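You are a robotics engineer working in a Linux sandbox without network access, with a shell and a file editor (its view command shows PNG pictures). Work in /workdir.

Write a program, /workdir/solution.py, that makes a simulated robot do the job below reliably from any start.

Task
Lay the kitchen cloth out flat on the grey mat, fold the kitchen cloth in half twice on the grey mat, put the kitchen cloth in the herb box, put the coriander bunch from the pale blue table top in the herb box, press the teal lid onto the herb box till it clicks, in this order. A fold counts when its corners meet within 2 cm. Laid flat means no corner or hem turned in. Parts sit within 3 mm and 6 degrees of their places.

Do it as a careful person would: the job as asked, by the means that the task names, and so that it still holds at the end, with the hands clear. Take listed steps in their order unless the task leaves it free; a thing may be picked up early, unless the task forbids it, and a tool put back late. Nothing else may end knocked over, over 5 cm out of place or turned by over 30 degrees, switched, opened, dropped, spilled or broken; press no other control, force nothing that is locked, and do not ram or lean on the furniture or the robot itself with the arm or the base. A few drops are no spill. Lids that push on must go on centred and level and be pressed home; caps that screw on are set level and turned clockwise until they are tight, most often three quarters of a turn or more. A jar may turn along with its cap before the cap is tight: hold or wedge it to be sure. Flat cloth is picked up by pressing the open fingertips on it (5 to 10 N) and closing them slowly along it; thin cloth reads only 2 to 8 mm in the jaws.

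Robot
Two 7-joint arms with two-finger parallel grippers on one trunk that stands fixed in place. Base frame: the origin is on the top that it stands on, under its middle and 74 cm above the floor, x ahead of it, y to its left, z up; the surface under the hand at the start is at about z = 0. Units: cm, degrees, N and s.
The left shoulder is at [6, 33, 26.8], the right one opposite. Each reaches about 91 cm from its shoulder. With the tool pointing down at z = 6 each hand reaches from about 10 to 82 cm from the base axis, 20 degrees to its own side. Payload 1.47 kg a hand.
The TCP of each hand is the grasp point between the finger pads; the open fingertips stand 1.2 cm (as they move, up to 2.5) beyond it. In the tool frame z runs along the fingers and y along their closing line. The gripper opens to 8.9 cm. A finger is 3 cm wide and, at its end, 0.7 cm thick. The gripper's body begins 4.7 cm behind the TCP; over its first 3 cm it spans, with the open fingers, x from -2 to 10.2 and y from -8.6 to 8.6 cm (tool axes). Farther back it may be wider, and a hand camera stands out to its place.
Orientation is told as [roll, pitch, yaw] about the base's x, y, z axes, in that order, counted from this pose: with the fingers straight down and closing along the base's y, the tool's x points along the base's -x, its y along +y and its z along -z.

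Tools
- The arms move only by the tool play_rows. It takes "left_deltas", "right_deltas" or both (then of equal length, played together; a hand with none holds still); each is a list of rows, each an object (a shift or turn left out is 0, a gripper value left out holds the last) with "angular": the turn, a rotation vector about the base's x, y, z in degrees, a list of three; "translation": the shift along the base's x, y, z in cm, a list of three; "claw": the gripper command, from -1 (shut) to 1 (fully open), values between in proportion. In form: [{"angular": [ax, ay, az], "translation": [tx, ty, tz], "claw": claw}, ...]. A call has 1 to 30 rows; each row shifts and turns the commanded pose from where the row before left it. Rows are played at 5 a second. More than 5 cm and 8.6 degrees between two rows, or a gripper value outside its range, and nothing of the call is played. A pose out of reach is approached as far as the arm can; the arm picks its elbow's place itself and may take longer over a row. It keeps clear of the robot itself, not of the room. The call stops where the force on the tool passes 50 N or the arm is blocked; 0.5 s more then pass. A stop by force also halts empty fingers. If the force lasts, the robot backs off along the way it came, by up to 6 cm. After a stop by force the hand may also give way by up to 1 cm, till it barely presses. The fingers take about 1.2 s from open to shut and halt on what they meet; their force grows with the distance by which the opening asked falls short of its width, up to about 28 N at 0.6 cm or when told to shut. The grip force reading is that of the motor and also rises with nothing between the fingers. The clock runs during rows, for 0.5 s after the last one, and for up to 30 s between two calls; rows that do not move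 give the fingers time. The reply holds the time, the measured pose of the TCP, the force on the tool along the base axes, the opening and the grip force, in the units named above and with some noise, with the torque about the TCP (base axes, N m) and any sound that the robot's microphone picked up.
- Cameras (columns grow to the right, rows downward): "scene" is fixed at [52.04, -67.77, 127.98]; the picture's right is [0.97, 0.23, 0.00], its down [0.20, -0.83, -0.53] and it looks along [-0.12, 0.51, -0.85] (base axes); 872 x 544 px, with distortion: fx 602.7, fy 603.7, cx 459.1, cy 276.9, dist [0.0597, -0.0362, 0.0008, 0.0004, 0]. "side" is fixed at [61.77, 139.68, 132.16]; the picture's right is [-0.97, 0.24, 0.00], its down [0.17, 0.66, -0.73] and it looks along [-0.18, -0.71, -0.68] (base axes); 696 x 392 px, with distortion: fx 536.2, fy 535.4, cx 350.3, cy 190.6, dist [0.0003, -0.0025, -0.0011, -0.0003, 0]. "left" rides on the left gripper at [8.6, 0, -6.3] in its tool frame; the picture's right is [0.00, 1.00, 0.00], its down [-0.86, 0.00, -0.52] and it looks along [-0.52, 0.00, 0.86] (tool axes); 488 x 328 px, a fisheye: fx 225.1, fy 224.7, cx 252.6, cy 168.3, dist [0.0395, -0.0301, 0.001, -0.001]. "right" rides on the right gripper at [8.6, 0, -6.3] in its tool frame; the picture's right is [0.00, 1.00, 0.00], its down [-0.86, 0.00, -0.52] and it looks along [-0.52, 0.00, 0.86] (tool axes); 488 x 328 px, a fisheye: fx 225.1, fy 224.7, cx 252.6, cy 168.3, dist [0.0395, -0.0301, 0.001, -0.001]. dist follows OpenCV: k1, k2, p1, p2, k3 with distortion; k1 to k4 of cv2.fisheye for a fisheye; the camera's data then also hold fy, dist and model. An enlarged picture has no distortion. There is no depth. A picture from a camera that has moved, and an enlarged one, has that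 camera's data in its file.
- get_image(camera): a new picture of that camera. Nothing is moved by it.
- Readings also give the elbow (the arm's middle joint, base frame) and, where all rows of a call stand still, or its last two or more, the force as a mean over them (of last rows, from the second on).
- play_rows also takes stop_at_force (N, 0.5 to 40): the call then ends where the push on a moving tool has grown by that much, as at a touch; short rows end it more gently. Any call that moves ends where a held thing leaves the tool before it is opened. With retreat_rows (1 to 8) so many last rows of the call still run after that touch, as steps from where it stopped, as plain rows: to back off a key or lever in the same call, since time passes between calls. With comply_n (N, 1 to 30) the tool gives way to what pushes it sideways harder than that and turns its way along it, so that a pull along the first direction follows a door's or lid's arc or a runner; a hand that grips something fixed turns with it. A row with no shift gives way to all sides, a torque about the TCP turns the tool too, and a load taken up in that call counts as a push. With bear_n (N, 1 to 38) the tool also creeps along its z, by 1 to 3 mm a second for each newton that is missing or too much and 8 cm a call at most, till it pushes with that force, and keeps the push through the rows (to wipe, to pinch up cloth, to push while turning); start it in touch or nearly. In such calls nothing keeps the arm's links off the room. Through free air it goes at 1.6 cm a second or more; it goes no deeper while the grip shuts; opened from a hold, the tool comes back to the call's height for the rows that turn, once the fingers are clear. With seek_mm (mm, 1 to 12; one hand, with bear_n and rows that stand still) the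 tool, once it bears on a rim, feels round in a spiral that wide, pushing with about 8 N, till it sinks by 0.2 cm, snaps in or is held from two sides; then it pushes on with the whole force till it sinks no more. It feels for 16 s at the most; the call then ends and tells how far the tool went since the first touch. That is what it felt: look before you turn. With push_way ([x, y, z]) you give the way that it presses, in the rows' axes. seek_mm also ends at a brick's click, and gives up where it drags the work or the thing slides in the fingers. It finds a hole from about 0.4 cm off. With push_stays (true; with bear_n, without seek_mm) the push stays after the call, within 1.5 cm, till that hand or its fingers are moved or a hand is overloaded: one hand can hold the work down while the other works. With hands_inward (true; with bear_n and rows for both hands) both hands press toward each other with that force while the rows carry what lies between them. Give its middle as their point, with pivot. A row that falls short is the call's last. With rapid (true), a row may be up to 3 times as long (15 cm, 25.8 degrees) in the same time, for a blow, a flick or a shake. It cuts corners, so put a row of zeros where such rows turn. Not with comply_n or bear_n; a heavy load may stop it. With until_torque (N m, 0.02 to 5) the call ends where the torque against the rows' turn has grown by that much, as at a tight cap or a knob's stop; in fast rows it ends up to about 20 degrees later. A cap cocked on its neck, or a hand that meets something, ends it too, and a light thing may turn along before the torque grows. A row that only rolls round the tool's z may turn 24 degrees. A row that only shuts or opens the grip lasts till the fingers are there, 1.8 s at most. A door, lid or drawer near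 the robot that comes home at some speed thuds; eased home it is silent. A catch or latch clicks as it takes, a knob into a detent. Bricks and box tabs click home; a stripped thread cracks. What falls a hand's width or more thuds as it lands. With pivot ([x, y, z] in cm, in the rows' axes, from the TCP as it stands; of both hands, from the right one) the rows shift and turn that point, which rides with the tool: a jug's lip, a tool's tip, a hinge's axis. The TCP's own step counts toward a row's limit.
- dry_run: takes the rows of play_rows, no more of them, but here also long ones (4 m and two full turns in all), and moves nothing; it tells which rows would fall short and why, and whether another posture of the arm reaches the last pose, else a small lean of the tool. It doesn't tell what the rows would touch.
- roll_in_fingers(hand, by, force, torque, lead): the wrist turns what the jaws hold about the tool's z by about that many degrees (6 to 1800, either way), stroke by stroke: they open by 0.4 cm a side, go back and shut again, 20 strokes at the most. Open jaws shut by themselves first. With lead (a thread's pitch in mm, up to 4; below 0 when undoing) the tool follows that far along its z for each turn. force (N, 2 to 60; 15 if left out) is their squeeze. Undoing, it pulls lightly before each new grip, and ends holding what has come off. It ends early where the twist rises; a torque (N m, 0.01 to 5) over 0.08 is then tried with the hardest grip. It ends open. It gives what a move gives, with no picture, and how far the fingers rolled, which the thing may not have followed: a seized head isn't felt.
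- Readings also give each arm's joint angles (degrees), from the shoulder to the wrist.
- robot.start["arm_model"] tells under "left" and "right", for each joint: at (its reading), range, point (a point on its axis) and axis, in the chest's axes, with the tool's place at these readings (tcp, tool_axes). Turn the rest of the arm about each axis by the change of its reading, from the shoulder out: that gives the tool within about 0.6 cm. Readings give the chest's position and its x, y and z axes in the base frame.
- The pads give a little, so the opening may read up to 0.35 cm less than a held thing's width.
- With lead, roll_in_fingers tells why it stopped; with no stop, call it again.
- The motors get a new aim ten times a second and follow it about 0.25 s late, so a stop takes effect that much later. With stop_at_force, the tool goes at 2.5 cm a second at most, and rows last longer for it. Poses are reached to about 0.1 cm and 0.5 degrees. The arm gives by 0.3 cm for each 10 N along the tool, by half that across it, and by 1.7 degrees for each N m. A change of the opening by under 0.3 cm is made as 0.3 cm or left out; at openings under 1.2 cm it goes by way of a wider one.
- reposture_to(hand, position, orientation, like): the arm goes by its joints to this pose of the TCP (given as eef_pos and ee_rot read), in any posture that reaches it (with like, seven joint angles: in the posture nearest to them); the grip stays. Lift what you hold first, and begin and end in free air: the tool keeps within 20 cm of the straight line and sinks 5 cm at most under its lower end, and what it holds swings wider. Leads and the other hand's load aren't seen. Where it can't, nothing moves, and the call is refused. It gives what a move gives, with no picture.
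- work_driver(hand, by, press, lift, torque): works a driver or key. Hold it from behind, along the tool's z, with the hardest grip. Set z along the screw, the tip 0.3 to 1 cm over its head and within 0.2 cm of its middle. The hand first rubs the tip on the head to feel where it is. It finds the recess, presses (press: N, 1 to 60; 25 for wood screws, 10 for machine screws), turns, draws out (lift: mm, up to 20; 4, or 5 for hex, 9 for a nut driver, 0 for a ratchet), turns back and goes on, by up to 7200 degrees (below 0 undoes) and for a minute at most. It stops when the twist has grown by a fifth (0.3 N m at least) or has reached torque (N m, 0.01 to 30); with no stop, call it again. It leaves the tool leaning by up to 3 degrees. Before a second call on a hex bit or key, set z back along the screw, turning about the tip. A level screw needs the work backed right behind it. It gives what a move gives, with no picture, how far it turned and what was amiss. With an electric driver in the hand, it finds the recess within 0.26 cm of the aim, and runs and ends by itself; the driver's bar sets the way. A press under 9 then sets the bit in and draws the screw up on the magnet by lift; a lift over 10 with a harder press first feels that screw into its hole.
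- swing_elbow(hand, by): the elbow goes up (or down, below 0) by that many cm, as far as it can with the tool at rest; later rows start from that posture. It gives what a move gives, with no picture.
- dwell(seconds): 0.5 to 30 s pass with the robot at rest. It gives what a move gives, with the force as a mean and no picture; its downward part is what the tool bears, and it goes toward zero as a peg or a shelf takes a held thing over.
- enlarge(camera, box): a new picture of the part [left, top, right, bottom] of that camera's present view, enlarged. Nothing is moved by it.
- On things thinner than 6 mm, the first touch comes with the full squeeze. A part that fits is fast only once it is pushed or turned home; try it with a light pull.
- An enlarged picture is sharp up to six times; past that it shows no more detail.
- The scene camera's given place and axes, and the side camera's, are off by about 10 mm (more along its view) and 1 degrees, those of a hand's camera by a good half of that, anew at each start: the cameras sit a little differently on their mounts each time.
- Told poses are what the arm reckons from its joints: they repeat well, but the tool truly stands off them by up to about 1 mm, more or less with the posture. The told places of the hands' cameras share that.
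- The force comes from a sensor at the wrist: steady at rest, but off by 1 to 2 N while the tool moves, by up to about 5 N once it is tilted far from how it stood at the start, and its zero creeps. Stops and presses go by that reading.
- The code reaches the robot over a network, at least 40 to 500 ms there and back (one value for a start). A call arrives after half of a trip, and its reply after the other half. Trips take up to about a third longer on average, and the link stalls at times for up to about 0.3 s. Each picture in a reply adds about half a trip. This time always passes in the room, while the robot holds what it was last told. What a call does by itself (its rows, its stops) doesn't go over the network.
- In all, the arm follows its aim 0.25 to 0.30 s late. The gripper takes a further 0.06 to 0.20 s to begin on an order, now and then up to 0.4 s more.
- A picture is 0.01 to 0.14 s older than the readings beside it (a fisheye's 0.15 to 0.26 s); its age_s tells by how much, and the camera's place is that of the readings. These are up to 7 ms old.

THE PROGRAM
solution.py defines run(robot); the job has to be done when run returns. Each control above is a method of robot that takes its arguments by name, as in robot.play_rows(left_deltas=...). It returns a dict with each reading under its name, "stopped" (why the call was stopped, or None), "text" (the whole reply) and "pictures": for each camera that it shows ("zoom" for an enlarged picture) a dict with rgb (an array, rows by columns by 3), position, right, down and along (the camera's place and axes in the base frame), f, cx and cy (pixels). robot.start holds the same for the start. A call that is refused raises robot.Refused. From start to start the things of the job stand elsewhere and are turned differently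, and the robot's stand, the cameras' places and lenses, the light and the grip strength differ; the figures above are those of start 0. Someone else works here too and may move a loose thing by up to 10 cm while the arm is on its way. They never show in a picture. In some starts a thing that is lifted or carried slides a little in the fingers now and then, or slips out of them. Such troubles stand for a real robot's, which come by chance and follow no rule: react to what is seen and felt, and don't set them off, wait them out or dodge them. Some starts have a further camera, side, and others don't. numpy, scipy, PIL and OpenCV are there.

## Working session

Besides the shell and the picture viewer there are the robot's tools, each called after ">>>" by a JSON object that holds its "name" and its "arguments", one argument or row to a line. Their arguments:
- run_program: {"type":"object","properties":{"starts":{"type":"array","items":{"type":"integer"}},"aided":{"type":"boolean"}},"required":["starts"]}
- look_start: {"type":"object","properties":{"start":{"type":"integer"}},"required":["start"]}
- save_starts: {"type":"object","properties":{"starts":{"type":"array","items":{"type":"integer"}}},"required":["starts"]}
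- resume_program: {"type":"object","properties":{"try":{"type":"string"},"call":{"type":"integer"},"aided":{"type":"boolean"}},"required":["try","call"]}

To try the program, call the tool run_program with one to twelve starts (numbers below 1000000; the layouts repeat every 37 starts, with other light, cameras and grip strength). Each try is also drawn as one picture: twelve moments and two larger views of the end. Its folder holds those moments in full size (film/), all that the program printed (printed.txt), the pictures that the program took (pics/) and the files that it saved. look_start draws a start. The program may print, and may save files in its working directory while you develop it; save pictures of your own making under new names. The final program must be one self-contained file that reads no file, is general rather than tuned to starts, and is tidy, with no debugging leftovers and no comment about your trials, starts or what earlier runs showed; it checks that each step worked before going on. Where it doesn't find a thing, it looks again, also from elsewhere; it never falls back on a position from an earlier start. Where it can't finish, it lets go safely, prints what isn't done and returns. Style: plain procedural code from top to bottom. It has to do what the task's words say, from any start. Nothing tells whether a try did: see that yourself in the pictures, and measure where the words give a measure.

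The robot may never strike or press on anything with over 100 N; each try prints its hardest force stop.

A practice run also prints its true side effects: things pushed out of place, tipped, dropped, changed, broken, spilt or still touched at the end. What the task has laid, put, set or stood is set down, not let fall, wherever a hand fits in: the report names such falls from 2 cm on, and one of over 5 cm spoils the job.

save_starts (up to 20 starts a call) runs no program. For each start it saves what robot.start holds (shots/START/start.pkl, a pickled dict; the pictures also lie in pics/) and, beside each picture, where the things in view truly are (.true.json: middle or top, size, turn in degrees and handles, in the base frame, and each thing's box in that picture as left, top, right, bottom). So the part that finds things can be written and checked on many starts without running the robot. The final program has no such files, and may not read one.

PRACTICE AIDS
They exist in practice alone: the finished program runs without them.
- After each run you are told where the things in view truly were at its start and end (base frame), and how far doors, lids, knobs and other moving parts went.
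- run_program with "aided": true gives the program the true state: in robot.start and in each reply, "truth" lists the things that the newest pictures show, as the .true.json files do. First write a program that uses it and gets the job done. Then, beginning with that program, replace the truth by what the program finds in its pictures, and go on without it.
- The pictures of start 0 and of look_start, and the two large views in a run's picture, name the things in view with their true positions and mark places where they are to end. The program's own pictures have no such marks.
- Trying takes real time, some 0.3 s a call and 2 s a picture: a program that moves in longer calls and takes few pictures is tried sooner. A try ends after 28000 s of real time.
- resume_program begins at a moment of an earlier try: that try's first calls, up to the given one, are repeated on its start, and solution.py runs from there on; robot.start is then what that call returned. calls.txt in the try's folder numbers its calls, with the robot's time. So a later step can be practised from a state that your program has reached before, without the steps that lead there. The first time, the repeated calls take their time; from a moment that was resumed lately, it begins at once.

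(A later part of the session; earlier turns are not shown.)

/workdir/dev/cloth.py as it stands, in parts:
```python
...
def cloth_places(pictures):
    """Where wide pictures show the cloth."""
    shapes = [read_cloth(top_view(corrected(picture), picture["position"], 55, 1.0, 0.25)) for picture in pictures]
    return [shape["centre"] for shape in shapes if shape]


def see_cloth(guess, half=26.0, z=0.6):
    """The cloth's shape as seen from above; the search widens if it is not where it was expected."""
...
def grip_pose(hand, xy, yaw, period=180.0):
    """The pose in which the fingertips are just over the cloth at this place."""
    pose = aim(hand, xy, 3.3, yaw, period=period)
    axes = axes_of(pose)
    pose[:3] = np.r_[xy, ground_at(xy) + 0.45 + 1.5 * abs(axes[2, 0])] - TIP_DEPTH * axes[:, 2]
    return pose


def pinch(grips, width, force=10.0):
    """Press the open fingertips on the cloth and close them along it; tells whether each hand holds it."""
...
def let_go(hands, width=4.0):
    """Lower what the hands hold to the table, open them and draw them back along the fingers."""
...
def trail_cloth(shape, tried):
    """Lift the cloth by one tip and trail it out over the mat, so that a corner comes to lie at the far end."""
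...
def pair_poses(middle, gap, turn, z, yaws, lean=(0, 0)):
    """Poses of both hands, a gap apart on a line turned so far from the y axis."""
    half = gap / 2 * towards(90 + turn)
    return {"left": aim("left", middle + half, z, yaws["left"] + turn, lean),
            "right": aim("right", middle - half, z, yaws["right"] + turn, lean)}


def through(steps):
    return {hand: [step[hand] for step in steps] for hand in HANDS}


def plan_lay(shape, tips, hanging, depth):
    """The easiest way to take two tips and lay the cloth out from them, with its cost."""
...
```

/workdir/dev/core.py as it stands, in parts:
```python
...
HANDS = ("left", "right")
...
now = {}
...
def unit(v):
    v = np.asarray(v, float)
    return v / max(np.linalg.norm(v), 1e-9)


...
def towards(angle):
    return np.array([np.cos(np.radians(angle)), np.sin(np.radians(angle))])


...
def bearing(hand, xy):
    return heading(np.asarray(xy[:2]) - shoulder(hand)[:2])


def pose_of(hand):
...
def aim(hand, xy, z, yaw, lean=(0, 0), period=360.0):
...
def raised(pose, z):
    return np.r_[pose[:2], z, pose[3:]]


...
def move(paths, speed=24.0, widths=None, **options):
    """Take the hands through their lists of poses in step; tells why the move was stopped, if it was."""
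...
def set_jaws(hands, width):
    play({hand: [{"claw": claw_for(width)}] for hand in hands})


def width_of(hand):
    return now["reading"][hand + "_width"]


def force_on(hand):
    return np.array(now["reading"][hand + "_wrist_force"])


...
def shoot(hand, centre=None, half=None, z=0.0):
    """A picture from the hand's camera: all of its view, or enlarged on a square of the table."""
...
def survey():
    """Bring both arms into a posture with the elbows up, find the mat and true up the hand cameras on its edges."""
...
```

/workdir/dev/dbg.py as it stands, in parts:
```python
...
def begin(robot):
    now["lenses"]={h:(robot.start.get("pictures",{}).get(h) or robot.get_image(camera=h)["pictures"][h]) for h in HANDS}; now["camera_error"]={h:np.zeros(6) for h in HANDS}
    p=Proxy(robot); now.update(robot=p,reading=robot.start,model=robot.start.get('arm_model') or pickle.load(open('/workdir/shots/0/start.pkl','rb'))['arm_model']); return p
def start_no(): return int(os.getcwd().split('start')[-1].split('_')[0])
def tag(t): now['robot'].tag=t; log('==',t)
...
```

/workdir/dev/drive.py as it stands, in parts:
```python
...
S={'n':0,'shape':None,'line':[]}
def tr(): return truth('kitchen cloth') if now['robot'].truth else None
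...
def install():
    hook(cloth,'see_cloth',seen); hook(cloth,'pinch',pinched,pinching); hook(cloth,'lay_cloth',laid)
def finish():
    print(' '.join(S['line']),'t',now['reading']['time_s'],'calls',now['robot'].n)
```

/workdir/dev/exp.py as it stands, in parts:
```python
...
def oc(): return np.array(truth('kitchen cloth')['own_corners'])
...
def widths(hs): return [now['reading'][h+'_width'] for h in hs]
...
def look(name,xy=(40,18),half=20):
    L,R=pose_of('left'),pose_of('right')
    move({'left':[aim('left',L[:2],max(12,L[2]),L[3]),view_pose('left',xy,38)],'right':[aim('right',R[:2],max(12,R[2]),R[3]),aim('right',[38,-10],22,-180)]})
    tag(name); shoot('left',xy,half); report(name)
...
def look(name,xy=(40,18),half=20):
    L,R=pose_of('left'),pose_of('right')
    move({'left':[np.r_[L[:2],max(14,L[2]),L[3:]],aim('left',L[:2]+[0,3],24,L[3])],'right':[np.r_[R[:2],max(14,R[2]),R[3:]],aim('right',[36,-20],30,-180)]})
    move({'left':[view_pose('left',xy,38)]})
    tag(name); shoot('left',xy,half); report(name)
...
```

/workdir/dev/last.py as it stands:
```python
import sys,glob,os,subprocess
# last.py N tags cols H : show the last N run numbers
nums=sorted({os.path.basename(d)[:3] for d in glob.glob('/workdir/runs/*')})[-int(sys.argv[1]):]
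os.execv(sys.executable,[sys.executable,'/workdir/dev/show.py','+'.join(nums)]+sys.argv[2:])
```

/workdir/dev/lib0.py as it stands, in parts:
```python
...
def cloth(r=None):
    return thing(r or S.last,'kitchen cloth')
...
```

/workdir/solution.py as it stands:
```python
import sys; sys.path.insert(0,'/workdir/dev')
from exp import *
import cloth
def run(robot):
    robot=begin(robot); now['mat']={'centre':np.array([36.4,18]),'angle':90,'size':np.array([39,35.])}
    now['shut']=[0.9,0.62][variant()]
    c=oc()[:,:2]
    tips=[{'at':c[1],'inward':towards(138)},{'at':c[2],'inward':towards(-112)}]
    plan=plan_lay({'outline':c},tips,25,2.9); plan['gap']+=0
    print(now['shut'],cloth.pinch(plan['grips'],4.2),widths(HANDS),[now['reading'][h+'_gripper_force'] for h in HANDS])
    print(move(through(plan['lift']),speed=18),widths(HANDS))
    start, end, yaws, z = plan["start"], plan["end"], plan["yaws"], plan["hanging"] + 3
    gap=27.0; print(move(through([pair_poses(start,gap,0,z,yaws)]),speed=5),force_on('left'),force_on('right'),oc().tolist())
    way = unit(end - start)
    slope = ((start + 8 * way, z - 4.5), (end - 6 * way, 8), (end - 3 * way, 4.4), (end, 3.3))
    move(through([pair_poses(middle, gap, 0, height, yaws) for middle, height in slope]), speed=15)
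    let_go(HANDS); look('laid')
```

>>> {"name": "resume_program", "arguments": {
  "try": "032_start2",
  "call": 85,
  "aided": true
}}

```text
start 2: the program ran to its end; ended at 229 s after 14 calls; force stops 0; side effects: none; picture: runs/034_start2/film.png
truly, at the start (base frame, cm): kitchen cloth middle [22.8, 50.1, 2.0], its own corners [[19.9, 41.9, 0.1], [29.1, 44.3, 0.1], [22.7, 57.7, 2.6], [11.8, 46.4, 0.1]], 27% lying open; grey mat top [36.4, 18.0, 0.3], turned -90.0 degrees; herb box top [40.3, -17.1, 0.4], turned -103.0 degrees; coriander bunch middle [16.9, -13.6, 1.7], turned 44.0 degrees; herb box middle [40.3, -17.1, 3.5], turned -103.0 degrees; herb box lid middle [54.2, 47.3, 1.8], turned 146.0 degrees
truly, at the end (base frame, cm): kitchen cloth middle [39.6, 18.9, 0.8], its own corners [[27.4, 6.6, 0.4], [51.5, 7.3, 0.4], [51.7, 33.5, 0.4], [32.3, 31.3, 0.4]], 74% lying open; grey mat top [36.4, 18.0, 0.3], turned -90.0 degrees; herb box top [45.8, -15.7, 0.4], turned -103.0 degrees; coriander bunch middle [16.9, -13.6, 1.7], turned 44.0 degrees; herb box middle [45.8, -15.7, 3.5], turned -103.0 degrees; herb box lid middle [54.2, 47.3, 1.8], turned 146.0 degrees; rack post middle [34.4, -35.0, 10.1], turned -90.0 degrees; rack post middle [40.4, -35.0, 10.1], turned -90.0 degrees; rack post middle [28.4, -35.0, 10.1], turned -90.0 degrees; rack post middle [22.4, -35.0, 10.1], turned -90.0 degrees; post holder middle [31.4, -35.0, 1.8], turned -90.0 degrees; yellow basket middle [33.4, -49.5, 3.1], turned 0.0 degrees
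0.62 True [0.4, 0.45] [5.6, 4.7]
stopped in row 5 (left hand): the held thing left the tool; the commanded pose is now the measured one [0.72, 0.64]
None [0.1 0.1 0.3] [-0.1 -0.4 -0.5] [[27.5, 6.6, 0.4], [51.0, 6.8, 0.4], [51.7, 33.5, 0.4], [32.3, 31.3, 0.4]]
laid 0.74 3.7 [[27.4, 6.6, 0.4], [51.5, 7.3, 0.4], [51.7, 33.5, 0.4], [32.3, 31.3, 0.4]]
```

```bash
cd /workdir; python dev/show.py 033+034 all 3 520
```

```text
(no output)
```

View /tmp/m.png

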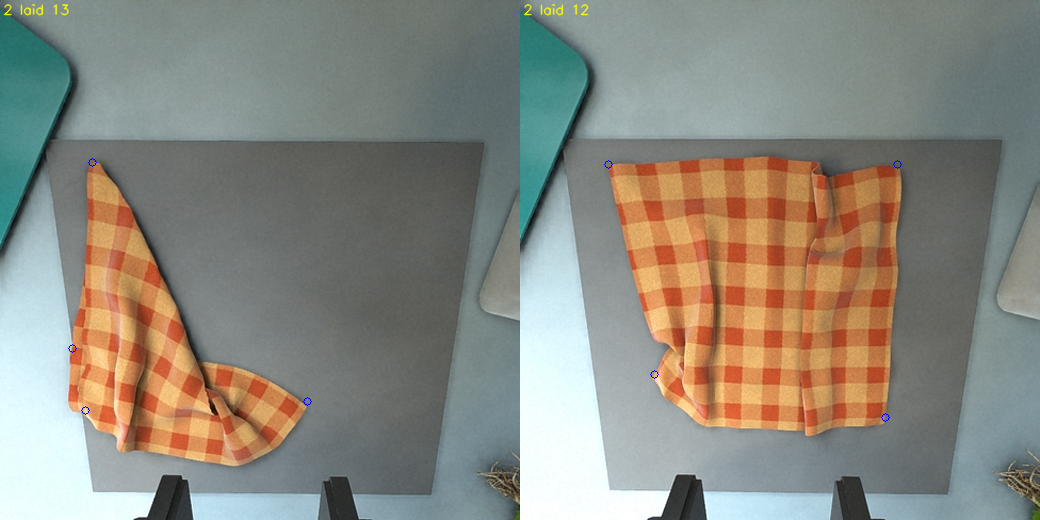

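```bash
cd /workdir; rm -f /tmp/variant.txt; sed -i "s/\[0.9,0.62\]\[variant()\]/[0.45,0.3,0.0][variant()]/" solution.py
```

```text
(no output)
```

>>> {"name": "resume_program", "arguments": {
  "try": "032_start2",
  "call": 85,
  "aided": true
}}

```text
start 2: the program ran to its end; ended at 229 s after 14 calls; force stops 0; side effects: none; picture: runs/035_start2/film.png
truly, at the start (base frame, cm): kitchen cloth middle [22.8, 50.1, 2.0], its own corners [[19.9, 41.9, 0.1], [29.1, 44.3, 0.1], [22.7, 57.7, 2.6], [11.8, 46.4, 0.1]], 27% lying open; grey mat top [36.4, 18.0, 0.3], turned -90.0 degrees; herb box top [40.3, -17.1, 0.4], turned -103.0 degrees; coriander bunch middle [16.9, -13.6, 1.7], turned 44.0 degrees; herb box middle [40.3, -17.1, 3.5], turned -103.0 degrees; herb box lid middle [54.2, 47.3, 1.8], turned 146.0 degrees
truly, at the end (base frame, cm): kitchen cloth middle [40.9, 18.0, 0.7], its own corners [[28.9, 2.3, 0.4], [53.3, 3.6, 0.8], [52.8, 33.7, 1.1], [32.8, 32.5, 0.4]], 84% lying open; grey mat top [36.4, 18.0, 0.3], turned -90.0 degrees; herb box top [45.8, -15.7, 0.4], turned -103.0 degrees; coriander bunch middle [16.9, -13.6, 1.7], turned 44.0 degrees; herb box middle [45.8, -15.7, 3.5], turned -103.0 degrees; herb box lid middle [54.2, 47.3, 1.8], turned 146.0 degrees; rack post middle [34.4, -35.0, 10.1], turned -90.0 degrees; rack post middle [40.4, -35.0, 10.1], turned -90.0 degrees; rack post middle [28.4, -35.0, 10.1], turned -90.0 degrees; rack post middle [22.4, -35.0, 10.1], turned -90.0 degrees; post holder middle [31.4, -35.0, 1.8], turned -90.0 degrees; yellow basket middle [33.4, -49.5, 3.1], turned 0.0 degrees
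0.45 True [0.35, 0.64] [5.3, 11.8]
None [0.29, 0.29]
None [ 0.1 -2.   0.1] [-0.1  1.6 -0.4] [[22.8, 3.3, 4.0], [23.0, 2.9, 26.7], [22.4, 34.3, 26.2], [22.1, 32.5, 5.5]]
laid 0.84 2.6 [[28.9, 2.3, 0.4], [53.3, 3.6, 0.8], [52.8, 33.7, 1.1], [32.8, 32.5, 0.4]]
```

>>> {"name": "resume_program", "arguments": {
  "try": "032_start2",
  "call": 85,
  "aided": true
}}

```text
start 2: the program ran to its end; ended at 232 s after 14 calls; force stops 0; side effects: none; picture: runs/036_start2/film.png
truly, at the start (base frame, cm): kitchen cloth middle [22.8, 50.1, 2.0], its own corners [[19.9, 41.9, 0.1], [29.1, 44.3, 0.1], [22.7, 57.7, 2.6], [11.8, 46.4, 0.1]], 27% lying open; grey mat top [36.4, 18.0, 0.3], turned -90.0 degrees; herb box top [40.3, -17.1, 0.4], turned -103.0 degrees; coriander bunch middle [16.9, -13.6, 1.7], turned 44.0 degrees; herb box middle [40.3, -17.1, 3.5], turned -103.0 degrees; herb box lid middle [54.2, 47.3, 1.8], turned 146.0 degrees
truly, at the end (base frame, cm): kitchen cloth middle [34.2, 28.5, 1.4], its own corners [[28.7, 14.7, 0.4], [26.4, 37.2, 0.4], [53.5, 31.8, 1.8], [32.7, 35.5, 0.6]], 41% lying open; grey mat top [36.4, 18.0, 0.3], turned -90.0 degrees; herb box top [45.8, -15.7, 0.4], turned -103.0 degrees; coriander bunch middle [16.9, -13.6, 1.7], turned 44.0 degrees; herb box middle [45.8, -15.7, 3.5], turned -103.0 degrees; herb box lid middle [54.2, 47.3, 1.8], turned 146.0 degrees; rack post middle [34.4, -35.0, 10.1], turned -90.0 degrees; rack post middle [40.4, -35.0, 10.1], turned -90.0 degrees; rack post middle [28.4, -35.0, 10.1], turned -90.0 degrees; rack post middle [22.4, -35.0, 10.1], turned -90.0 degrees; post holder middle [31.4, -35.0, 1.8], turned -90.0 degrees; yellow basket middle [33.4,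 -49.5, 3.1], turned 0.0 degrees
0.3 True [0.45, 0.51] [5.2, 9.7]
stopped in row 4 (right hand): the held thing left the tool; the commanded pose is now the measured one [0.32, 0.32]
None [ 0.3  0.2 -0.1] [-0.2 -0.6 -0.4] [[29.5, 14.5, 0.4], [24.0, 37.2, 0.7], [22.3, 34.4, 26.1], [19.1, 32.8, 5.6]]
laid 0.41 4.0 [[28.7, 14.7, 0.4], [26.4, 37.2, 0.4], [53.5, 31.8, 1.8], [32.7, 35.5, 0.6]]
```

>>> {"name": "resume_program", "arguments": {
  "try": "032_start2",
  "call": 85,
  "aided": true
}}

```text
start 2: the program ran to its end; ended at 238 s after 15 calls; force stops 0; side effects: none; picture: runs/037_start2/film.png
truly, at the start (base frame, cm): kitchen cloth middle [22.8, 50.1, 2.0], its own corners [[19.9, 41.9, 0.1], [29.1, 44.3, 0.1], [22.7, 57.7, 2.6], [11.8, 46.4, 0.1]], 27% lying open; grey mat top [36.4, 18.0, 0.3], turned -90.0 degrees; herb box top [40.3, -17.1, 0.4], turned -103.0 degrees; coriander bunch middle [16.9, -13.6, 1.7], turned 44.0 degrees; herb box middle [40.3, -17.1, 3.5], turned -103.0 degrees; herb box lid middle [54.2, 47.3, 1.8], turned 146.0 degrees
truly, at the end (base frame, cm): kitchen cloth middle [34.5, 27.7, 1.1], its own corners [[29.6, 13.1, 0.4], [29.2, 37.2, 0.4], [53.4, 31.6, 2.7], [31.7, 35.2, 0.6]], 43% lying open; grey mat top [36.4, 18.0, 0.3], turned -90.0 degrees; herb box top [45.8, -15.7, 0.4], turned -103.0 degrees; coriander bunch middle [16.9, -13.6, 1.7], turned 44.0 degrees; herb box middle [45.8, -15.7, 3.5], turned -103.0 degrees; herb box lid middle [54.2, 47.3, 1.8], turned 146.0 degrees; rack post middle [34.4, -35.0, 10.1], turned -90.0 degrees; rack post middle [40.4, -35.0, 10.1], turned -90.0 degrees; rack post middle [28.4, -35.0, 10.1], turned -90.0 degrees; rack post middle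 [22.4, -35.0, 10.1], turned -90.0 degrees; post holder middle [31.4, -35.0, 1.8], turned -90.0 degrees; yellow basket middle [33.4, -49.5, 3.1], turned 0.0 degrees
0.0 True [0.29, 0.77] [28.1, 8.4]
stopped in row 3 (right hand): the held thing left the tool; the commanded pose is now the measured one [0.29, 0.0]
None [0.1 0.1 0.1] [-0.2 -0.5 -0.5] [[30.3, 13.2, 0.4], [26.0, 36.4, 0.4], [22.5, 34.5, 26.0], [20.5, 32.8, 5.6]]
laid 0.43 3.4 [[29.6, 13.1, 0.4], [29.2, 37.2, 0.4], [53.4, 31.6, 2.7], [31.7, 35.2, 0.6]]
```

```bash
cd /workdir; python dev/last.py 3 all 3 520
```

```text
(no output)
```

View /tmp/m.png

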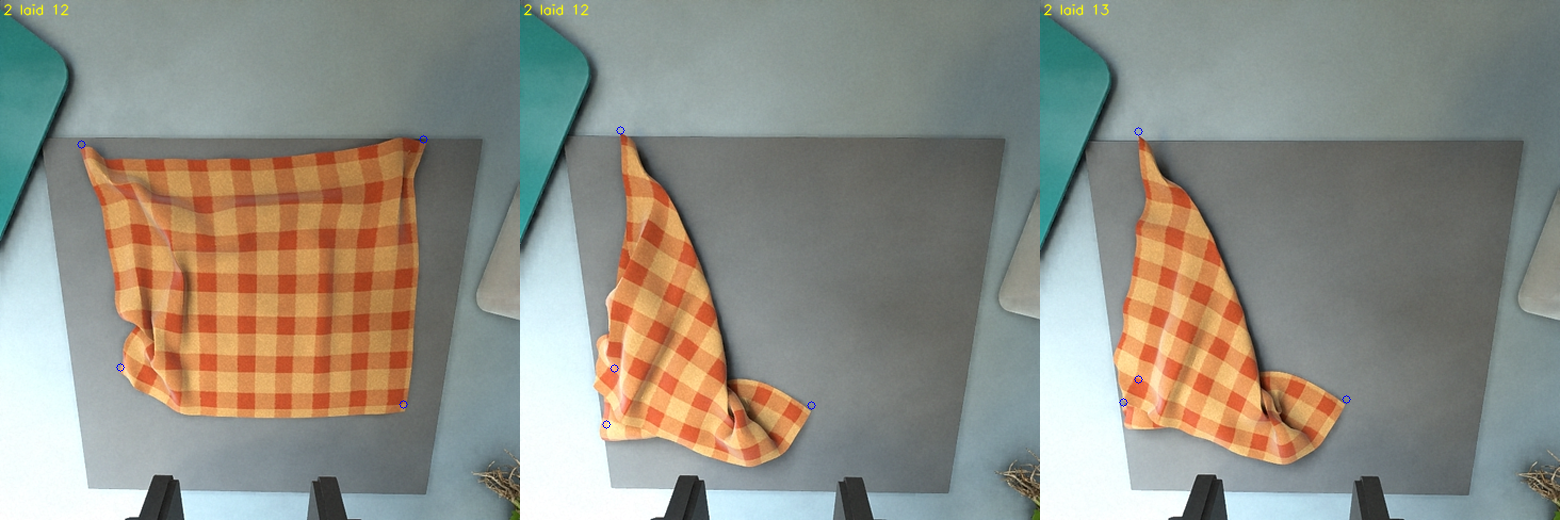

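```bash
cd /workdir; tail -qn1 runs/03[567]_start2/calls.txt
cat > solution.py <<'E'
import sys; sys.path.insert(0,'/workdir/dev')
from exp import *
import cloth
def run(robot):
    robot=begin(robot); now['mat']={'centre':np.array([36.4,18]),'angle':90,'size':np.array([39,35.])}
    now['shut']=0.4
    c=oc()[:,:2]; inw=unit(c.mean(axis=0)-c[0])
    g=grip_pose('right',c[0]+3.2*towards(110 if c[0][1]>10 else 45),110 if c[0][1]>10 else 45)
    print(cloth.pinch({'right':g},4.2),widths(HANDS),move({'left':[aim('left',[36,60],30,-180)]}))
    print(move({'right':[raised(g,20),aim('right',[36,18],46,g[3])]}),widths(HANDS),oc().tolist())
    move({'left':[aim('left',[36,42],12,-270,(0,-60))]}); tag('hang'); shoot('left')
    move({'left':[aim('left',[36,60],30,-180)]})
    move({'right':[aim('right',[36,24],42,g[3]),aim('right',[36,-2],12,g[3]),aim('right',[36,-6],5,g[3])]},speed=15)
    let_go(['right']); look('laid')
E
```

```text
99 229.3 s enlarge
99 232.4 s enlarge
100 238.0 s enlarge
```

>>> {"name": "resume_program", "arguments": {
  "try": "035_start2",
  "call": 99,
  "aided": true
}}

```text
start 2: the program ran to its end; ended at 267 s after 17 calls; force stops 0; side effects: none; picture: runs/038_start2/film.png
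truly, at the start (base frame, cm): kitchen cloth middle [22.8, 50.1, 2.0], its own corners [[19.9, 41.9, 0.1], [29.1, 44.3, 0.1], [22.7, 57.7, 2.6], [11.8, 46.4, 0.1]], 27% lying open; grey mat top [36.4, 18.0, 0.3], turned -90.0 degrees; herb box top [40.3, -17.1, 0.4], turned -103.0 degrees; coriander bunch middle [16.9, -13.6, 1.7], turned 44.0 degrees; herb box middle [40.3, -17.1, 3.5], turned -103.0 degrees; herb box lid middle [54.2, 47.3, 1.8], turned 146.0 degrees
truly, at the end (base frame, cm): kitchen cloth middle [38.5, 9.5, 1.7], its own corners [[34.9, -9.2, 1.4], [34.2, 8.5, 0.6], [43.4, 26.4, 0.4], [38.3, 11.5, 1.6]], 40% lying open; grey mat top [36.4, 18.0, 0.3], turned -90.0 degrees; herb box top [46.4, -16.2, 0.4], turned -104.0 degrees; coriander bunch middle [16.9, -13.6, 1.7], turned 44.0 degrees; herb box middle [46.4, -16.2, 3.5], turned -104.0 degrees; herb box lid middle [54.2, 47.3, 1.8], turned 146.0 degrees; rack post middle [34.4, -35.0, 10.1], turned -90.0 degrees; rack post middle [40.4, -35.0, 10.1], turned -90.0 degrees; rack post middle [28.4, -35.0, 10.1], turned -90.0 degrees; rack post middle [22.4, -35.0, 10.1], turned -90.0 degrees; post holder middle [31.4, -35.0, 1.8], turned -90.0 degrees; yellow basket middle [33.4, -49.5, 3.1], turned 0.0 degrees
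True [4.0, 0.32] None
None [4.0, 0.29] [[33.8, 15.9, 43.9], [36.0, 18.1, 23.5], [45.2, 24.4, 8.3], [32.2, 16.3, 16.4]]
laid 0.4 4.8 [[34.9, -9.2, 1.4], [34.2, 8.5, 0.6], [43.4, 26.4, 0.4], [38.3, 11.5, 1.6]]
```

>>> {"name": "resume_program", "arguments": {
  "try": "036_start2",
  "call": 99,
  "aided": true
}}

```text
start 2: the program crashed; ended at 233 s after 2 calls; force stops 0; side effects: none; picture: runs/039_start2/film.png
truly, at the start (base frame, cm): kitchen cloth middle [22.8, 50.1, 2.0], its own corners [[19.9, 41.9, 0.1], [29.1, 44.3, 0.1], [22.7, 57.7, 2.6], [11.8, 46.4, 0.1]], 27% lying open; grey mat top [36.4, 18.0, 0.3], turned -90.0 degrees; herb box top [40.3, -17.1, 0.4], turned -103.0 degrees; coriander bunch middle [16.9, -13.6, 1.7], turned 44.0 degrees; herb box middle [40.3, -17.1, 3.5], turned -103.0 degrees; herb box lid middle [54.2, 47.3, 1.8], turned 146.0 degrees
truly, at the end (base frame, cm): kitchen cloth middle [34.2, 28.5, 1.4], its own corners [[28.7, 14.7, 0.4], [26.4, 37.2, 0.4], [53.5, 31.8, 1.8], [32.7, 35.5, 0.6]], 41% lying open; grey mat top [36.4, 18.0, 0.3], turned -90.0 degrees; herb box top [45.8, -15.7, 0.4], turned -103.0 degrees; coriander bunch middle [16.9, -13.6, 1.7], turned 44.0 degrees; herb box middle [45.8, -15.7, 3.5], turned -103.0 degrees; herb box lid middle [54.2, 47.3, 1.8], turned 146.0 degrees; rack post middle [34.4, -35.0, 10.1], turned -90.0 degrees; rack post middle [40.4, -35.0, 10.1], turned -90.0 degrees; rack post middle [28.4, -35.0, 10.1], turned -90.0 degrees; rack post middle [22.4, -35.0, 10.1], turned -90.0 degrees; post holder middle [31.4, -35.0, 1.8], turned -90.0 degrees; yellow basket middle [33.4, -49.5, 3.1], turned 0.0 degrees
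Traceback (most recent call last):
  File "solution.py", line 9, in run
    print(cloth.pinch({'right':g},4.2),widths(HANDS),move({'left':[aim('left',[36,60],30,-180)]}))
          ~~~~~~~~~~~^^^^^^^^^^^^^^^^^
  File "/workdir/dev/cloth.py", line 132, in pinch
    if travel(above, width=width) or move({hand: [pose] for hand, pose in grips.items()}, speed=8):
       ~~~~~~^^^^^^^^^^^^^^^^^^^^
  File "/workdir/dev/core.py", line 158, in travel
    return move(paths, widths=None if width is None else dict.fromkeys(goals, width))
  File "/workdir/dev/core.py", line 138, in move
    raise Trouble("the arms are in each other's way")
core.Trouble: the arms are in each other's way
```

>>> {"name": "resume_program", "arguments": {
  "try": "037_start2",
  "call": 100,
  "aided": true
}}

```text
start 2: the program crashed; ended at 238 s after 2 calls; force stops 0; side effects: none; picture: runs/040_start2/film.png
truly, at the start (base frame, cm): kitchen cloth middle [22.8, 50.1, 2.0], its own corners [[19.9, 41.9, 0.1], [29.1, 44.3, 0.1], [22.7, 57.7, 2.6], [11.8, 46.4, 0.1]], 27% lying open; grey mat top [36.4, 18.0, 0.3], turned -90.0 degrees; herb box top [40.3, -17.1, 0.4], turned -103.0 degrees; coriander bunch middle [16.9, -13.6, 1.7], turned 44.0 degrees; herb box middle [40.3, -17.1, 3.5], turned -103.0 degrees; herb box lid middle [54.2, 47.3, 1.8], turned 146.0 degrees
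truly, at the end (base frame, cm): kitchen cloth middle [34.5, 27.7, 1.1], its own corners [[29.6, 13.1, 0.4], [29.2, 37.2, 0.4], [53.4, 31.6, 2.7], [31.7, 35.2, 0.6]], 43% lying open; grey mat top [36.4, 18.0, 0.3], turned -90.0 degrees; herb box top [45.8, -15.7, 0.4], turned -103.0 degrees; coriander bunch middle [16.9, -13.6, 1.7], turned 44.0 degrees; herb box middle [45.8, -15.7, 3.5], turned -103.0 degrees; herb box lid middle [54.2, 47.3, 1.8], turned 146.0 degrees; rack post middle [34.4, -35.0, 10.1], turned -90.0 degrees; rack post middle [40.4, -35.0, 10.1], turned -90.0 degrees; rack post middle [28.4, -35.0, 10.1], turned -90.0 degrees; rack post middle [22.4, -35.0, 10.1], turned -90.0 degrees; post holder middle [31.4, -35.0, 1.8], turned -90.0 degrees; yellow basket middle [33.4, -49.5, 3.1], turned 0.0 degrees
Traceback (most recent call last):
  File "solution.py", line 9, in run
    print(cloth.pinch({'right':g},4.2),widths(HANDS),move({'left':[aim('left',[36,60],30,-180)]}))
          ~~~~~~~~~~~^^^^^^^^^^^^^^^^^
  File "/workdir/dev/cloth.py", line 132, in pinch
    if travel(above, width=width) or move({hand: [pose] for hand, pose in grips.items()}, speed=8):
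       ~~~~~~^^^^^^^^^^^^^^^^^^^^
  File "/workdir/dev/core.py", line 158, in travel
    return move(paths, widths=None if width is None else dict.fromkeys(goals, width))
  File "/workdir/dev/core.py", line 138, in move
    raise Trouble("the arms are in each other's way")
core.Trouble: the arms are in each other's way
```

```bash
cd /workdir; python dev/last.py 3 all 4 400
```

```text
(no output)
```

View /tmp/m.png

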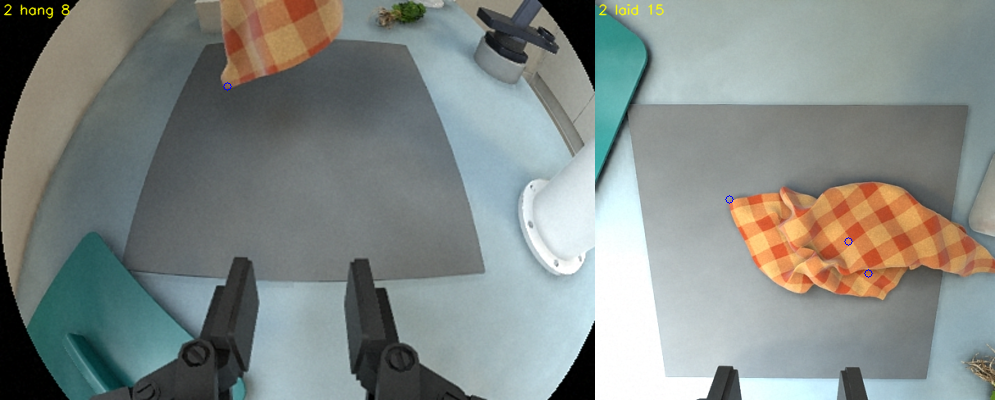

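```bash
cd /workdir; cat > solution.py <<'E'
import sys; sys.path.insert(0,'/workdir/dev')
from exp import *
import cloth
def run(robot):
    robot=begin(robot); now['mat']={'centre':np.array([36.4,18]),'angle':90,'size':np.array([39,35.])}
    now['shut']=0.4
    c=oc()[:,:2]; move({'left':[aim('left',[36,60],30,-180)]})
    g=grip_pose('right',c[0]+3.2*towards(80),80)
    print(cloth.pinch({'right':g},4.2),widths(HANDS))
    print(move({'right':[raised(g,20),aim('right',[36,18],46,g[3])]}),widths(HANDS),oc().tolist())
    move({'right':[aim('right',[36,24],42,g[3]),aim('right',[36,8],22,g[3]),aim('right',[30,0],6,g[3])]},speed=15)
    let_go(['right']); look('laid')
E
```

```text
(no output)
```

>>> {"name": "resume_program", "arguments": {
  "try": "036_start2",
  "call": 99,
  "aided": true
}}

```text
start 2: the program ran to its end; ended at 263 s after 15 calls; force stops 0; side effects: none; picture: runs/041_start2/film.png
truly, at the start (base frame, cm): kitchen cloth middle [22.8, 50.1, 2.0], its own corners [[19.9, 41.9, 0.1], [29.1, 44.3, 0.1], [22.7, 57.7, 2.6], [11.8, 46.4, 0.1]], 27% lying open; grey mat top [36.4, 18.0, 0.3], turned -90.0 degrees; herb box top [40.3, -17.1, 0.4], turned -103.0 degrees; coriander bunch middle [16.9, -13.6, 1.7], turned 44.0 degrees; herb box middle [40.3, -17.1, 3.5], turned -103.0 degrees; herb box lid middle [54.2, 47.3, 1.8], turned 146.0 degrees
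truly, at the end (base frame, cm): kitchen cloth middle [33.9, 19.4, 1.7], its own corners [[40.6, 19.0, 3.3], [39.9, 15.7, 2.8], [40.7, 32.1, 1.4], [38.2, 20.7, 1.9]], 26% lying open; grey mat top [36.4, 18.0, 0.3], turned -90.0 degrees; herb box top [45.8, -15.7, 0.4], turned -103.0 degrees; coriander bunch middle [16.9, -13.6, 1.7], turned 44.0 degrees; herb box middle [45.8, -15.7, 3.5], turned -103.0 degrees; herb box lid middle [54.2, 47.3, 1.8], turned 146.0 degrees; rack post middle [34.4, -35.0, 10.1], turned -90.0 degrees; rack post middle [40.4, -35.0, 10.1], turned -90.0 degrees; rack post middle [28.4, -35.0, 10.1], turned -90.0 degrees; rack post middle [22.4, -35.0, 10.1], turned -90.0 degrees; post holder middle [31.4, -35.0, 1.8], turned -90.0 degrees; yellow basket middle [33.4, -49.5, 3.1], turned 0.0 degrees
True [4.0, 0.29]
None [4.0, 0.29] [[36.0, 14.8, 44.0], [37.8, 25.3, 27.5], [34.6, 29.9, 8.5], [44.3, 20.2, 15.7]]
laid 0.26 4.9 [[40.6, 19.0, 3.3], [39.9, 15.7, 2.8], [40.7, 32.1, 1.4], [38.2, 20.7, 1.9]]
```

>>> {"name": "resume_program", "arguments": {
  "try": "037_start2",
  "call": 100,
  "aided": true
}}

```text
start 2: the program ran to its end; ended at 270 s after 15 calls; force stops 0; side effects: none; picture: runs/042_start2/film.png
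truly, at the start (base frame, cm): kitchen cloth middle [22.8, 50.1, 2.0], its own corners [[19.9, 41.9, 0.1], [29.1, 44.3, 0.1], [22.7, 57.7, 2.6], [11.8, 46.4, 0.1]], 27% lying open; grey mat top [36.4, 18.0, 0.3], turned -90.0 degrees; herb box top [40.3, -17.1, 0.4], turned -103.0 degrees; coriander bunch middle [16.9, -13.6, 1.7], turned 44.0 degrees; herb box middle [40.3, -17.1, 3.5], turned -103.0 degrees; herb box lid middle [54.2, 47.3, 1.8], turned 146.0 degrees
truly, at the end (base frame, cm): kitchen cloth middle [35.9, 17.4, 1.6], its own corners [[35.4, 15.0, 3.5], [46.6, 13.7, 0.8], [27.6, 29.5, 1.5], [38.1, 16.2, 0.4]], 25% lying open; grey mat top [36.4, 18.0, 0.3], turned -90.0 degrees; herb box top [45.8, -15.7, 0.4], turned -103.0 degrees; coriander bunch middle [16.9, -13.6, 1.7], turned 44.0 degrees; herb box middle [45.8, -15.7, 3.5], turned -103.0 degrees; herb box lid middle [54.2, 47.3, 1.8], turned 146.0 degrees; rack post middle [34.4, -35.0, 10.1], turned -90.0 degrees; rack post middle [40.4, -35.0, 10.1], turned -90.0 degrees; rack post middle [28.4, -35.0, 10.1], turned -90.0 degrees; rack post middle [22.4, -35.0, 10.1], turned -90.0 degrees; post holder middle [31.4, -35.0, 1.8], turned -90.0 degrees; yellow basket middle [33.4, -49.5, 3.1], turned 0.0 degrees
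True [3.97, 0.35]
None [3.97, 0.32] [[36.2, 15.9, 42.3], [41.6, 25.4, 25.6], [26.9, 21.2, 7.6], [41.7, 16.8, 15.1]]
laid 0.25 4.9 [[35.4, 15.0, 3.5], [46.6, 13.7, 0.8], [27.6, 29.5, 1.5], [38.1, 16.2, 0.4]]
```

```bash
cd /workdir; python dev/last.py 2 all 4 500
```

```text
(no output)
```

View /tmp/m.png

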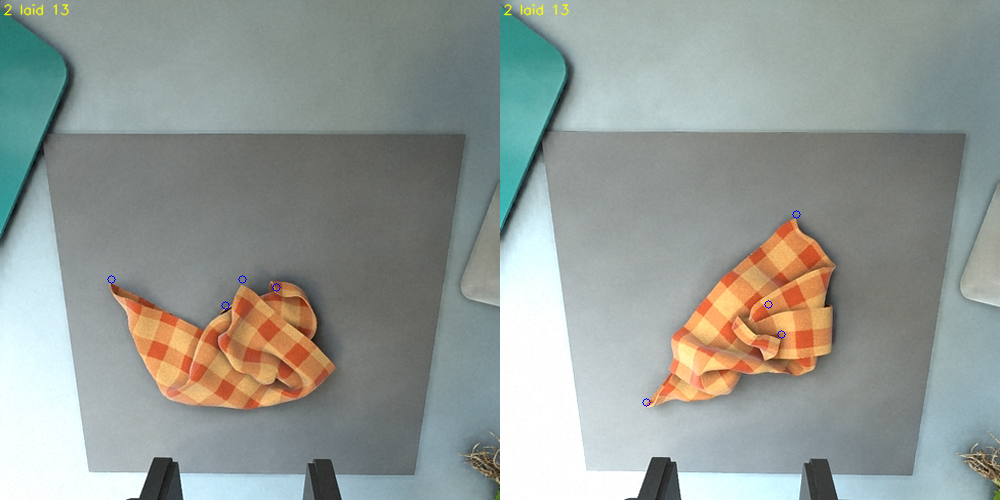

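```bash
cd /workdir; grep -n "4[56]\.[0-9]\]" -B1 runs/038_start2/log.txt | head -4 | cut -c1-150; cat > solution.py <<'E'
import sys; sys.path.insert(0,'/workdir/dev')
from exp import *
import cloth
def run(robot):
    robot=begin(robot); now['mat']={'centre':np.array([36.4,18]),'angle':90,'size':np.array([39,35.])}
    now['reading']=robot.dwell(seconds=0.5)
    b=bearing('right',[36,18])-180
    move({'right':[aim('right',[36,18],48,b-120)],'left':[aim('left',[36,46],22,-270,(0,-90))]},widths={'left':8.9})
    for k in range(6):
        move({'right':[aim('right',[36,18],48,b-120+48*k)]}); a=oc()
        now['reading']=robot.dwell(seconds=1); b1=oc(); tag('r%d'%k); shoot('left'); c=oc()
        R=Rotation.from_euler('z',-48*k,degrees=True)
        print(k,np.round(R.apply(c-pose_of('right')[:3])).astype(int).tolist(),np.abs(a-c).max().round(1),np.abs(b1-c).max().round(1))
E
```

```text
16-6 play_rows w23 t244.5 
17:     r n10 [35.8, 17.8, 45.4] [-4, 15, -136] F[0.2, -0.9, -0.3] w0.29 q[26, 19, 46, 65, -16, 86, 23]
```

>>> {"name": "resume_program", "arguments": {
  "try": "038_start2",
  "call": 105,
  "aided": true
}}

```text
start 2: the program ran to its end; ended at 268 s after 22 calls; force stops 0; side effects: hb cloth is still touched; picture: runs/043_start2/film.png
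truly, at the start (base frame, cm): kitchen cloth middle [22.8, 50.1, 2.0], its own corners [[19.9, 41.9, 0.1], [29.1, 44.3, 0.1], [22.7, 57.7, 2.6], [11.8, 46.4, 0.1]], 27% lying open; grey mat top [36.4, 18.0, 0.3], turned -90.0 degrees; herb box top [40.3, -17.1, 0.4], turned -103.0 degrees; coriander bunch middle [16.9, -13.6, 1.7], turned 44.0 degrees; herb box middle [40.3, -17.1, 3.5], turned -103.0 degrees; herb box lid middle [54.2, 47.3, 1.8], turned 146.0 degrees
truly, at the end (base frame, cm): kitchen cloth middle [34.5, 18.4, 28.1], its own corners [[39.3, 18.1, 47.8], [37.6, 18.6, 25.2], [29.2, 20.9, 9.6], [41.6, 20.0, 18.7]], 11% lying open; grey mat top [36.4, 18.0, 0.3], turned -90.0 degrees; herb box top [45.8, -15.7, 0.4], turned -103.0 degrees; coriander bunch middle [16.9, -13.6, 1.7], turned 44.0 degrees; herb box middle [45.8, -15.7, 3.5], turned -103.0 degrees; herb box lid middle [54.2, 47.3, 1.8], turned 146.0 degrees
0 [[-1, 3, 0], [0, 1, -23], [2, -7, -38], [-3, 4, -29]] 0.6 0.2
1 [[-1, 3, -1], [2, 1, -22], [1, -8, -38], [0, 4, -29]] 0.5 0.2
2 [[-1, 3, -2], [2, 0, -22], [0, -8, -37], [0, 3, -29]] 1.1 0.3
3 [[-2, 2, -2], [1, 0, -22], [0, -8, -38], [-2, 3, -29]] 0.4 0.1
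4 [[-2, 3, -1], [0, 0, -22], [0, -8, -38], [-3, 3, -29]] 0.3 0.3
5 [[-2, 3, 0], [-1, 1, -23], [1, -7, -38], [-4, 4, -29]] 0.4 0.2
```

```bash
cd /workdir; python dev/last.py 1 all 3 400
```

```text
(no output)
```

View /tmp/m.png

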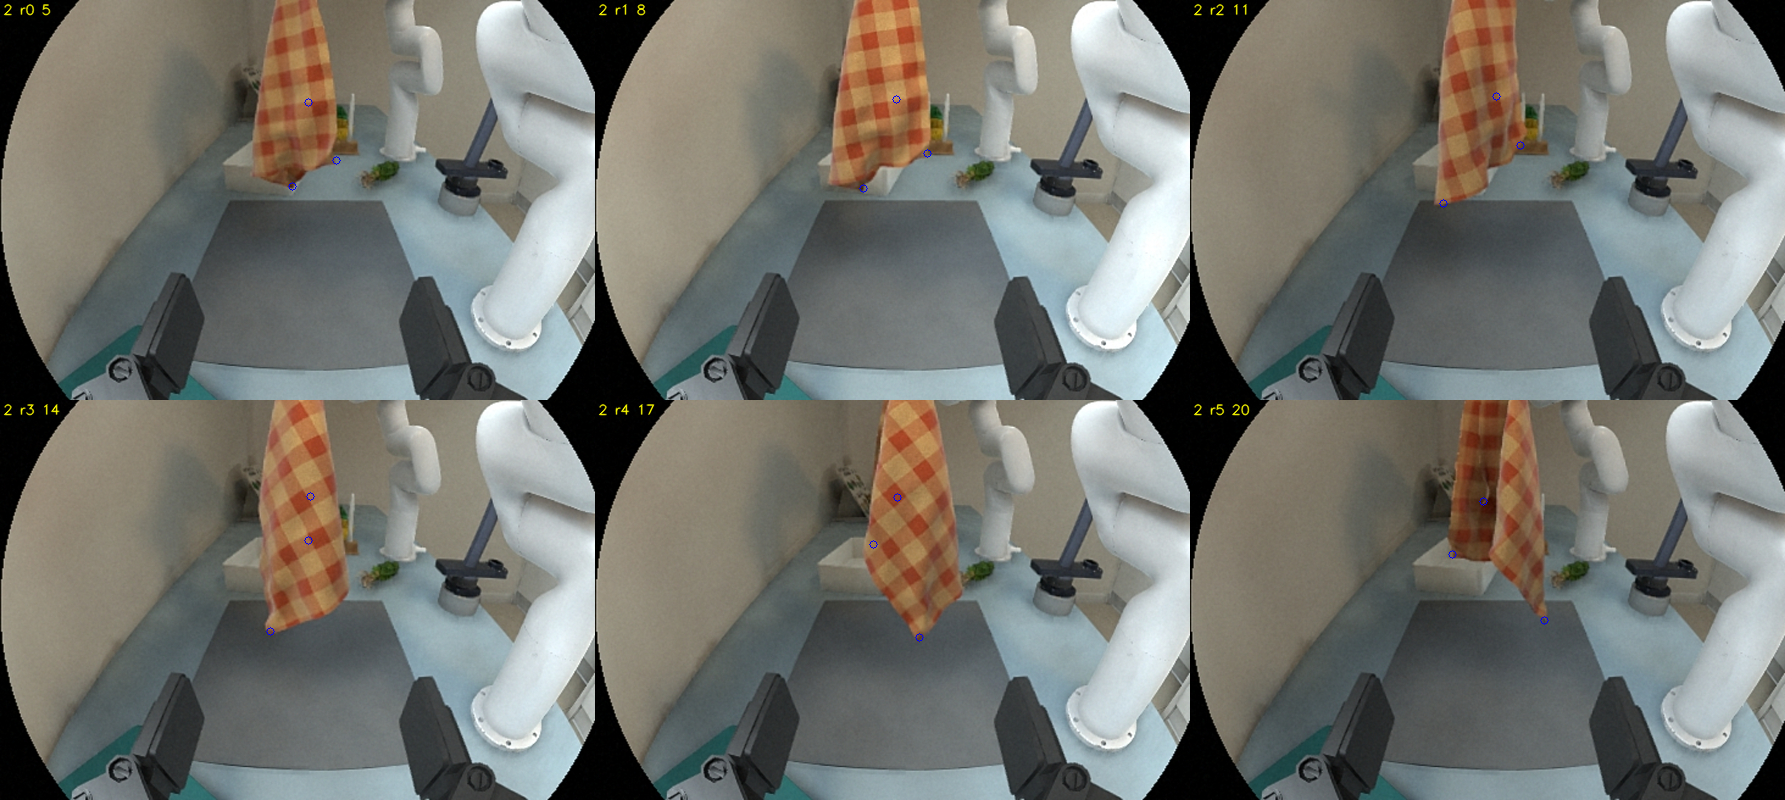

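```bash
cd /workdir; cat > dev/study.py <<'E'
from drive import *
import cloth
def held(hands):
    return all(abs(width_of(h)-now['shut']-0.03)>0.07 for h in hands) if now['shut'] else all(width_of(h)>0.14 for h in hands)
def stretch2(middle,gap,z,yaws,target):
    def pull(): return (force_on("right")[1] - force_on("left")[1]) / 2
    gap=max(gap,target-7.5)
    if move(through([pair_poses(middle,gap,0,z,yaws)]),speed=8): return None
    slack=pull()
    for _ in range(9):
        gap+=0.7
        if move(through([pair_poses(middle,gap,0,z,yaws)]),speed=4): return None
        if pull()-slack>0.6: return gap-0.2-(pull()-slack)/3
    return gap
def lay(plan,target,rel):
    start, end, yaws, z = plan["start"], plan["end"], plan["yaws"], plan["hanging"] + 3
    cloth.pinch(plan['grips'],4.2)
    st=move(through(plan["lift"]), speed=15); w=[width_of(h) for h in HANDS]
    gap=not st and stretch2(start,plan['gap']-1,z,yaws,target)
    S['line'].append('(%.2f %.2f %s)'%(*w,'%.1f'%gap if gap else 'LOST'))
    if gap:
        way = unit(end - start)
        slope = ((start + 8 * way, z - 4.5), (end - 6 * way, 8), (end - 3 * way, max(4.4,rel)), (end, rel))
        move(through([pair_poses(middle, gap, 0, height, yaws) for middle, height in slope]), speed=15)
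        set_jaws(HANDS,4); move({h:[raised(pose_of(h),12)] for h in HANDS})
    else: let_go(HANDS)
def study(guess,rel):
    tried=[]; count=np.zeros(4)
    for turn in range(7):
        shape=cloth.see_cloth(guess); T=tr(); c=np.array(T['own_corners'])
        if T['lies_open']>0.9 or turn==6: break
        ex={}
        for i in range(4):
            d=[np.linalg.norm(t['at']-c[i,:2]) for t in shape['tips']]
            if min(d)<1.3: ex[i]=shape['tips'][int(np.argmin(d))]
        on_mat = np.linalg.norm(shape["centre"] - now["mat"]["centre"]) < 20
        opts=[]
        for i in ex:
            for j in ex:
                if i<j and on_mat and np.linalg.norm(ex[i]['at']-ex[j]['at'])>16:
                    L,hang,m={(0,1):(32.2,25,1),(2,3):(32.2,25,1),(1,2):(25,32.2,.8),(0,3):(25,32.2,.8)}.get((i,j),(40.8,20,.3))
                    if abs(np.linalg.norm(now['L01']) -25)<1 and L<40: L,hang,m=hang,L,1.8-m
                    p=plan_lay(shape,[ex[i],ex[j]],hang,2.9)
                    if p['cost']<3: opts.append((m/(1+p['cost']/3)/(1+.3*(count[i]+count[j])),p,L,i,j))
        if opts:
            m,p,L,i,j=max(opts,key=lambda o:o[0]); count[[i,j]]+=1; S['line'].append('L%d%d'%(i,j)); lay(p,L,rel); guess=now["mat"]["centre"] + [3, 0]
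        else:
            for t in shape['tips']: t['clean']=0
            for i in ex: ex[i]['clean']=2-count[i]
            guess=trail_cloth(shape,tried)
            for i in ex:
                if ex[i]['at'] is tried[-1]: count[i]+=1; S['line'].append('T%d'%i)
    print(T['lies_open'],T['top_z'],count)
E
cat > solution.py <<'E'
import sys; sys.path.insert(0,'/workdir/dev')
from study import *
def run(robot):
    robot=begin(robot); install(); n=start_no()
    now['shut']=[0.5,0.45,0.4][n%3]; now['L01']=25; rel=[5.5,3.3][n%2]; print(now['shut'],rel)
    cloth.holding=lambda hands: True
    try:
        pics=survey()
        study(cloth_places(pics)[0],rel)
    except Trouble as e: print('TROUBLE',e)
    except Exception: print(traceback.format_exc()[-500:])
    finish()
E
grep -h SEEN runs/031_start15/log.txt | cut -c1-200 | tail -4
```

```text
SEEN 6 area 601 [33.1, 18.2] gaps [0.3, 1.2, 0.3, 1.0] bulge 1.1 [29.1, 38.5] 92.0 (0.64, 3.7, [[39.0, 22.6, 0.6], [24.0, 22.3, 2.4], [19.8, 53.5, 0.4], [35.7, 54.6, 1.3]])
SEEN 7 area 507 [39.3, 15.3] gaps [0.1, 0.7, 8.7, 7.6] bulge 6.2 [34.3, 38.0] 85.0 (0.55, 2.6, [[29.0, 17.3, 0.5], [39.8, 30.7, 0.4], [29.1, 58.9, 0.9], [47.2, 43.3, 0.5]])
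SEEN 8 area 783 [30.8, 25.9] gaps [0.1, 4.0, 0.6, 0.1] bulge 3.1 [41.3, 38.5] 88.0 (0.84, 2.7, [[52.2, 23.2, 0.4], [34.6, 21.5, 1.8], [28.4, 52.9, 0.4], [53.6, 53.0, 0.9]])
SEEN 9 area 851 [33.3, 25.5] gaps [0.2, 0.5, 0.5, 1.0] bulge 1.1 [40.3, 37.4] 88.9 (0.91, 2.1, [[52.4, 22.0, 0.4], [27.9, 21.9, 0.7], [27.9, 53.6, 0.4], [51.0, 54.2, 0.4]])
```

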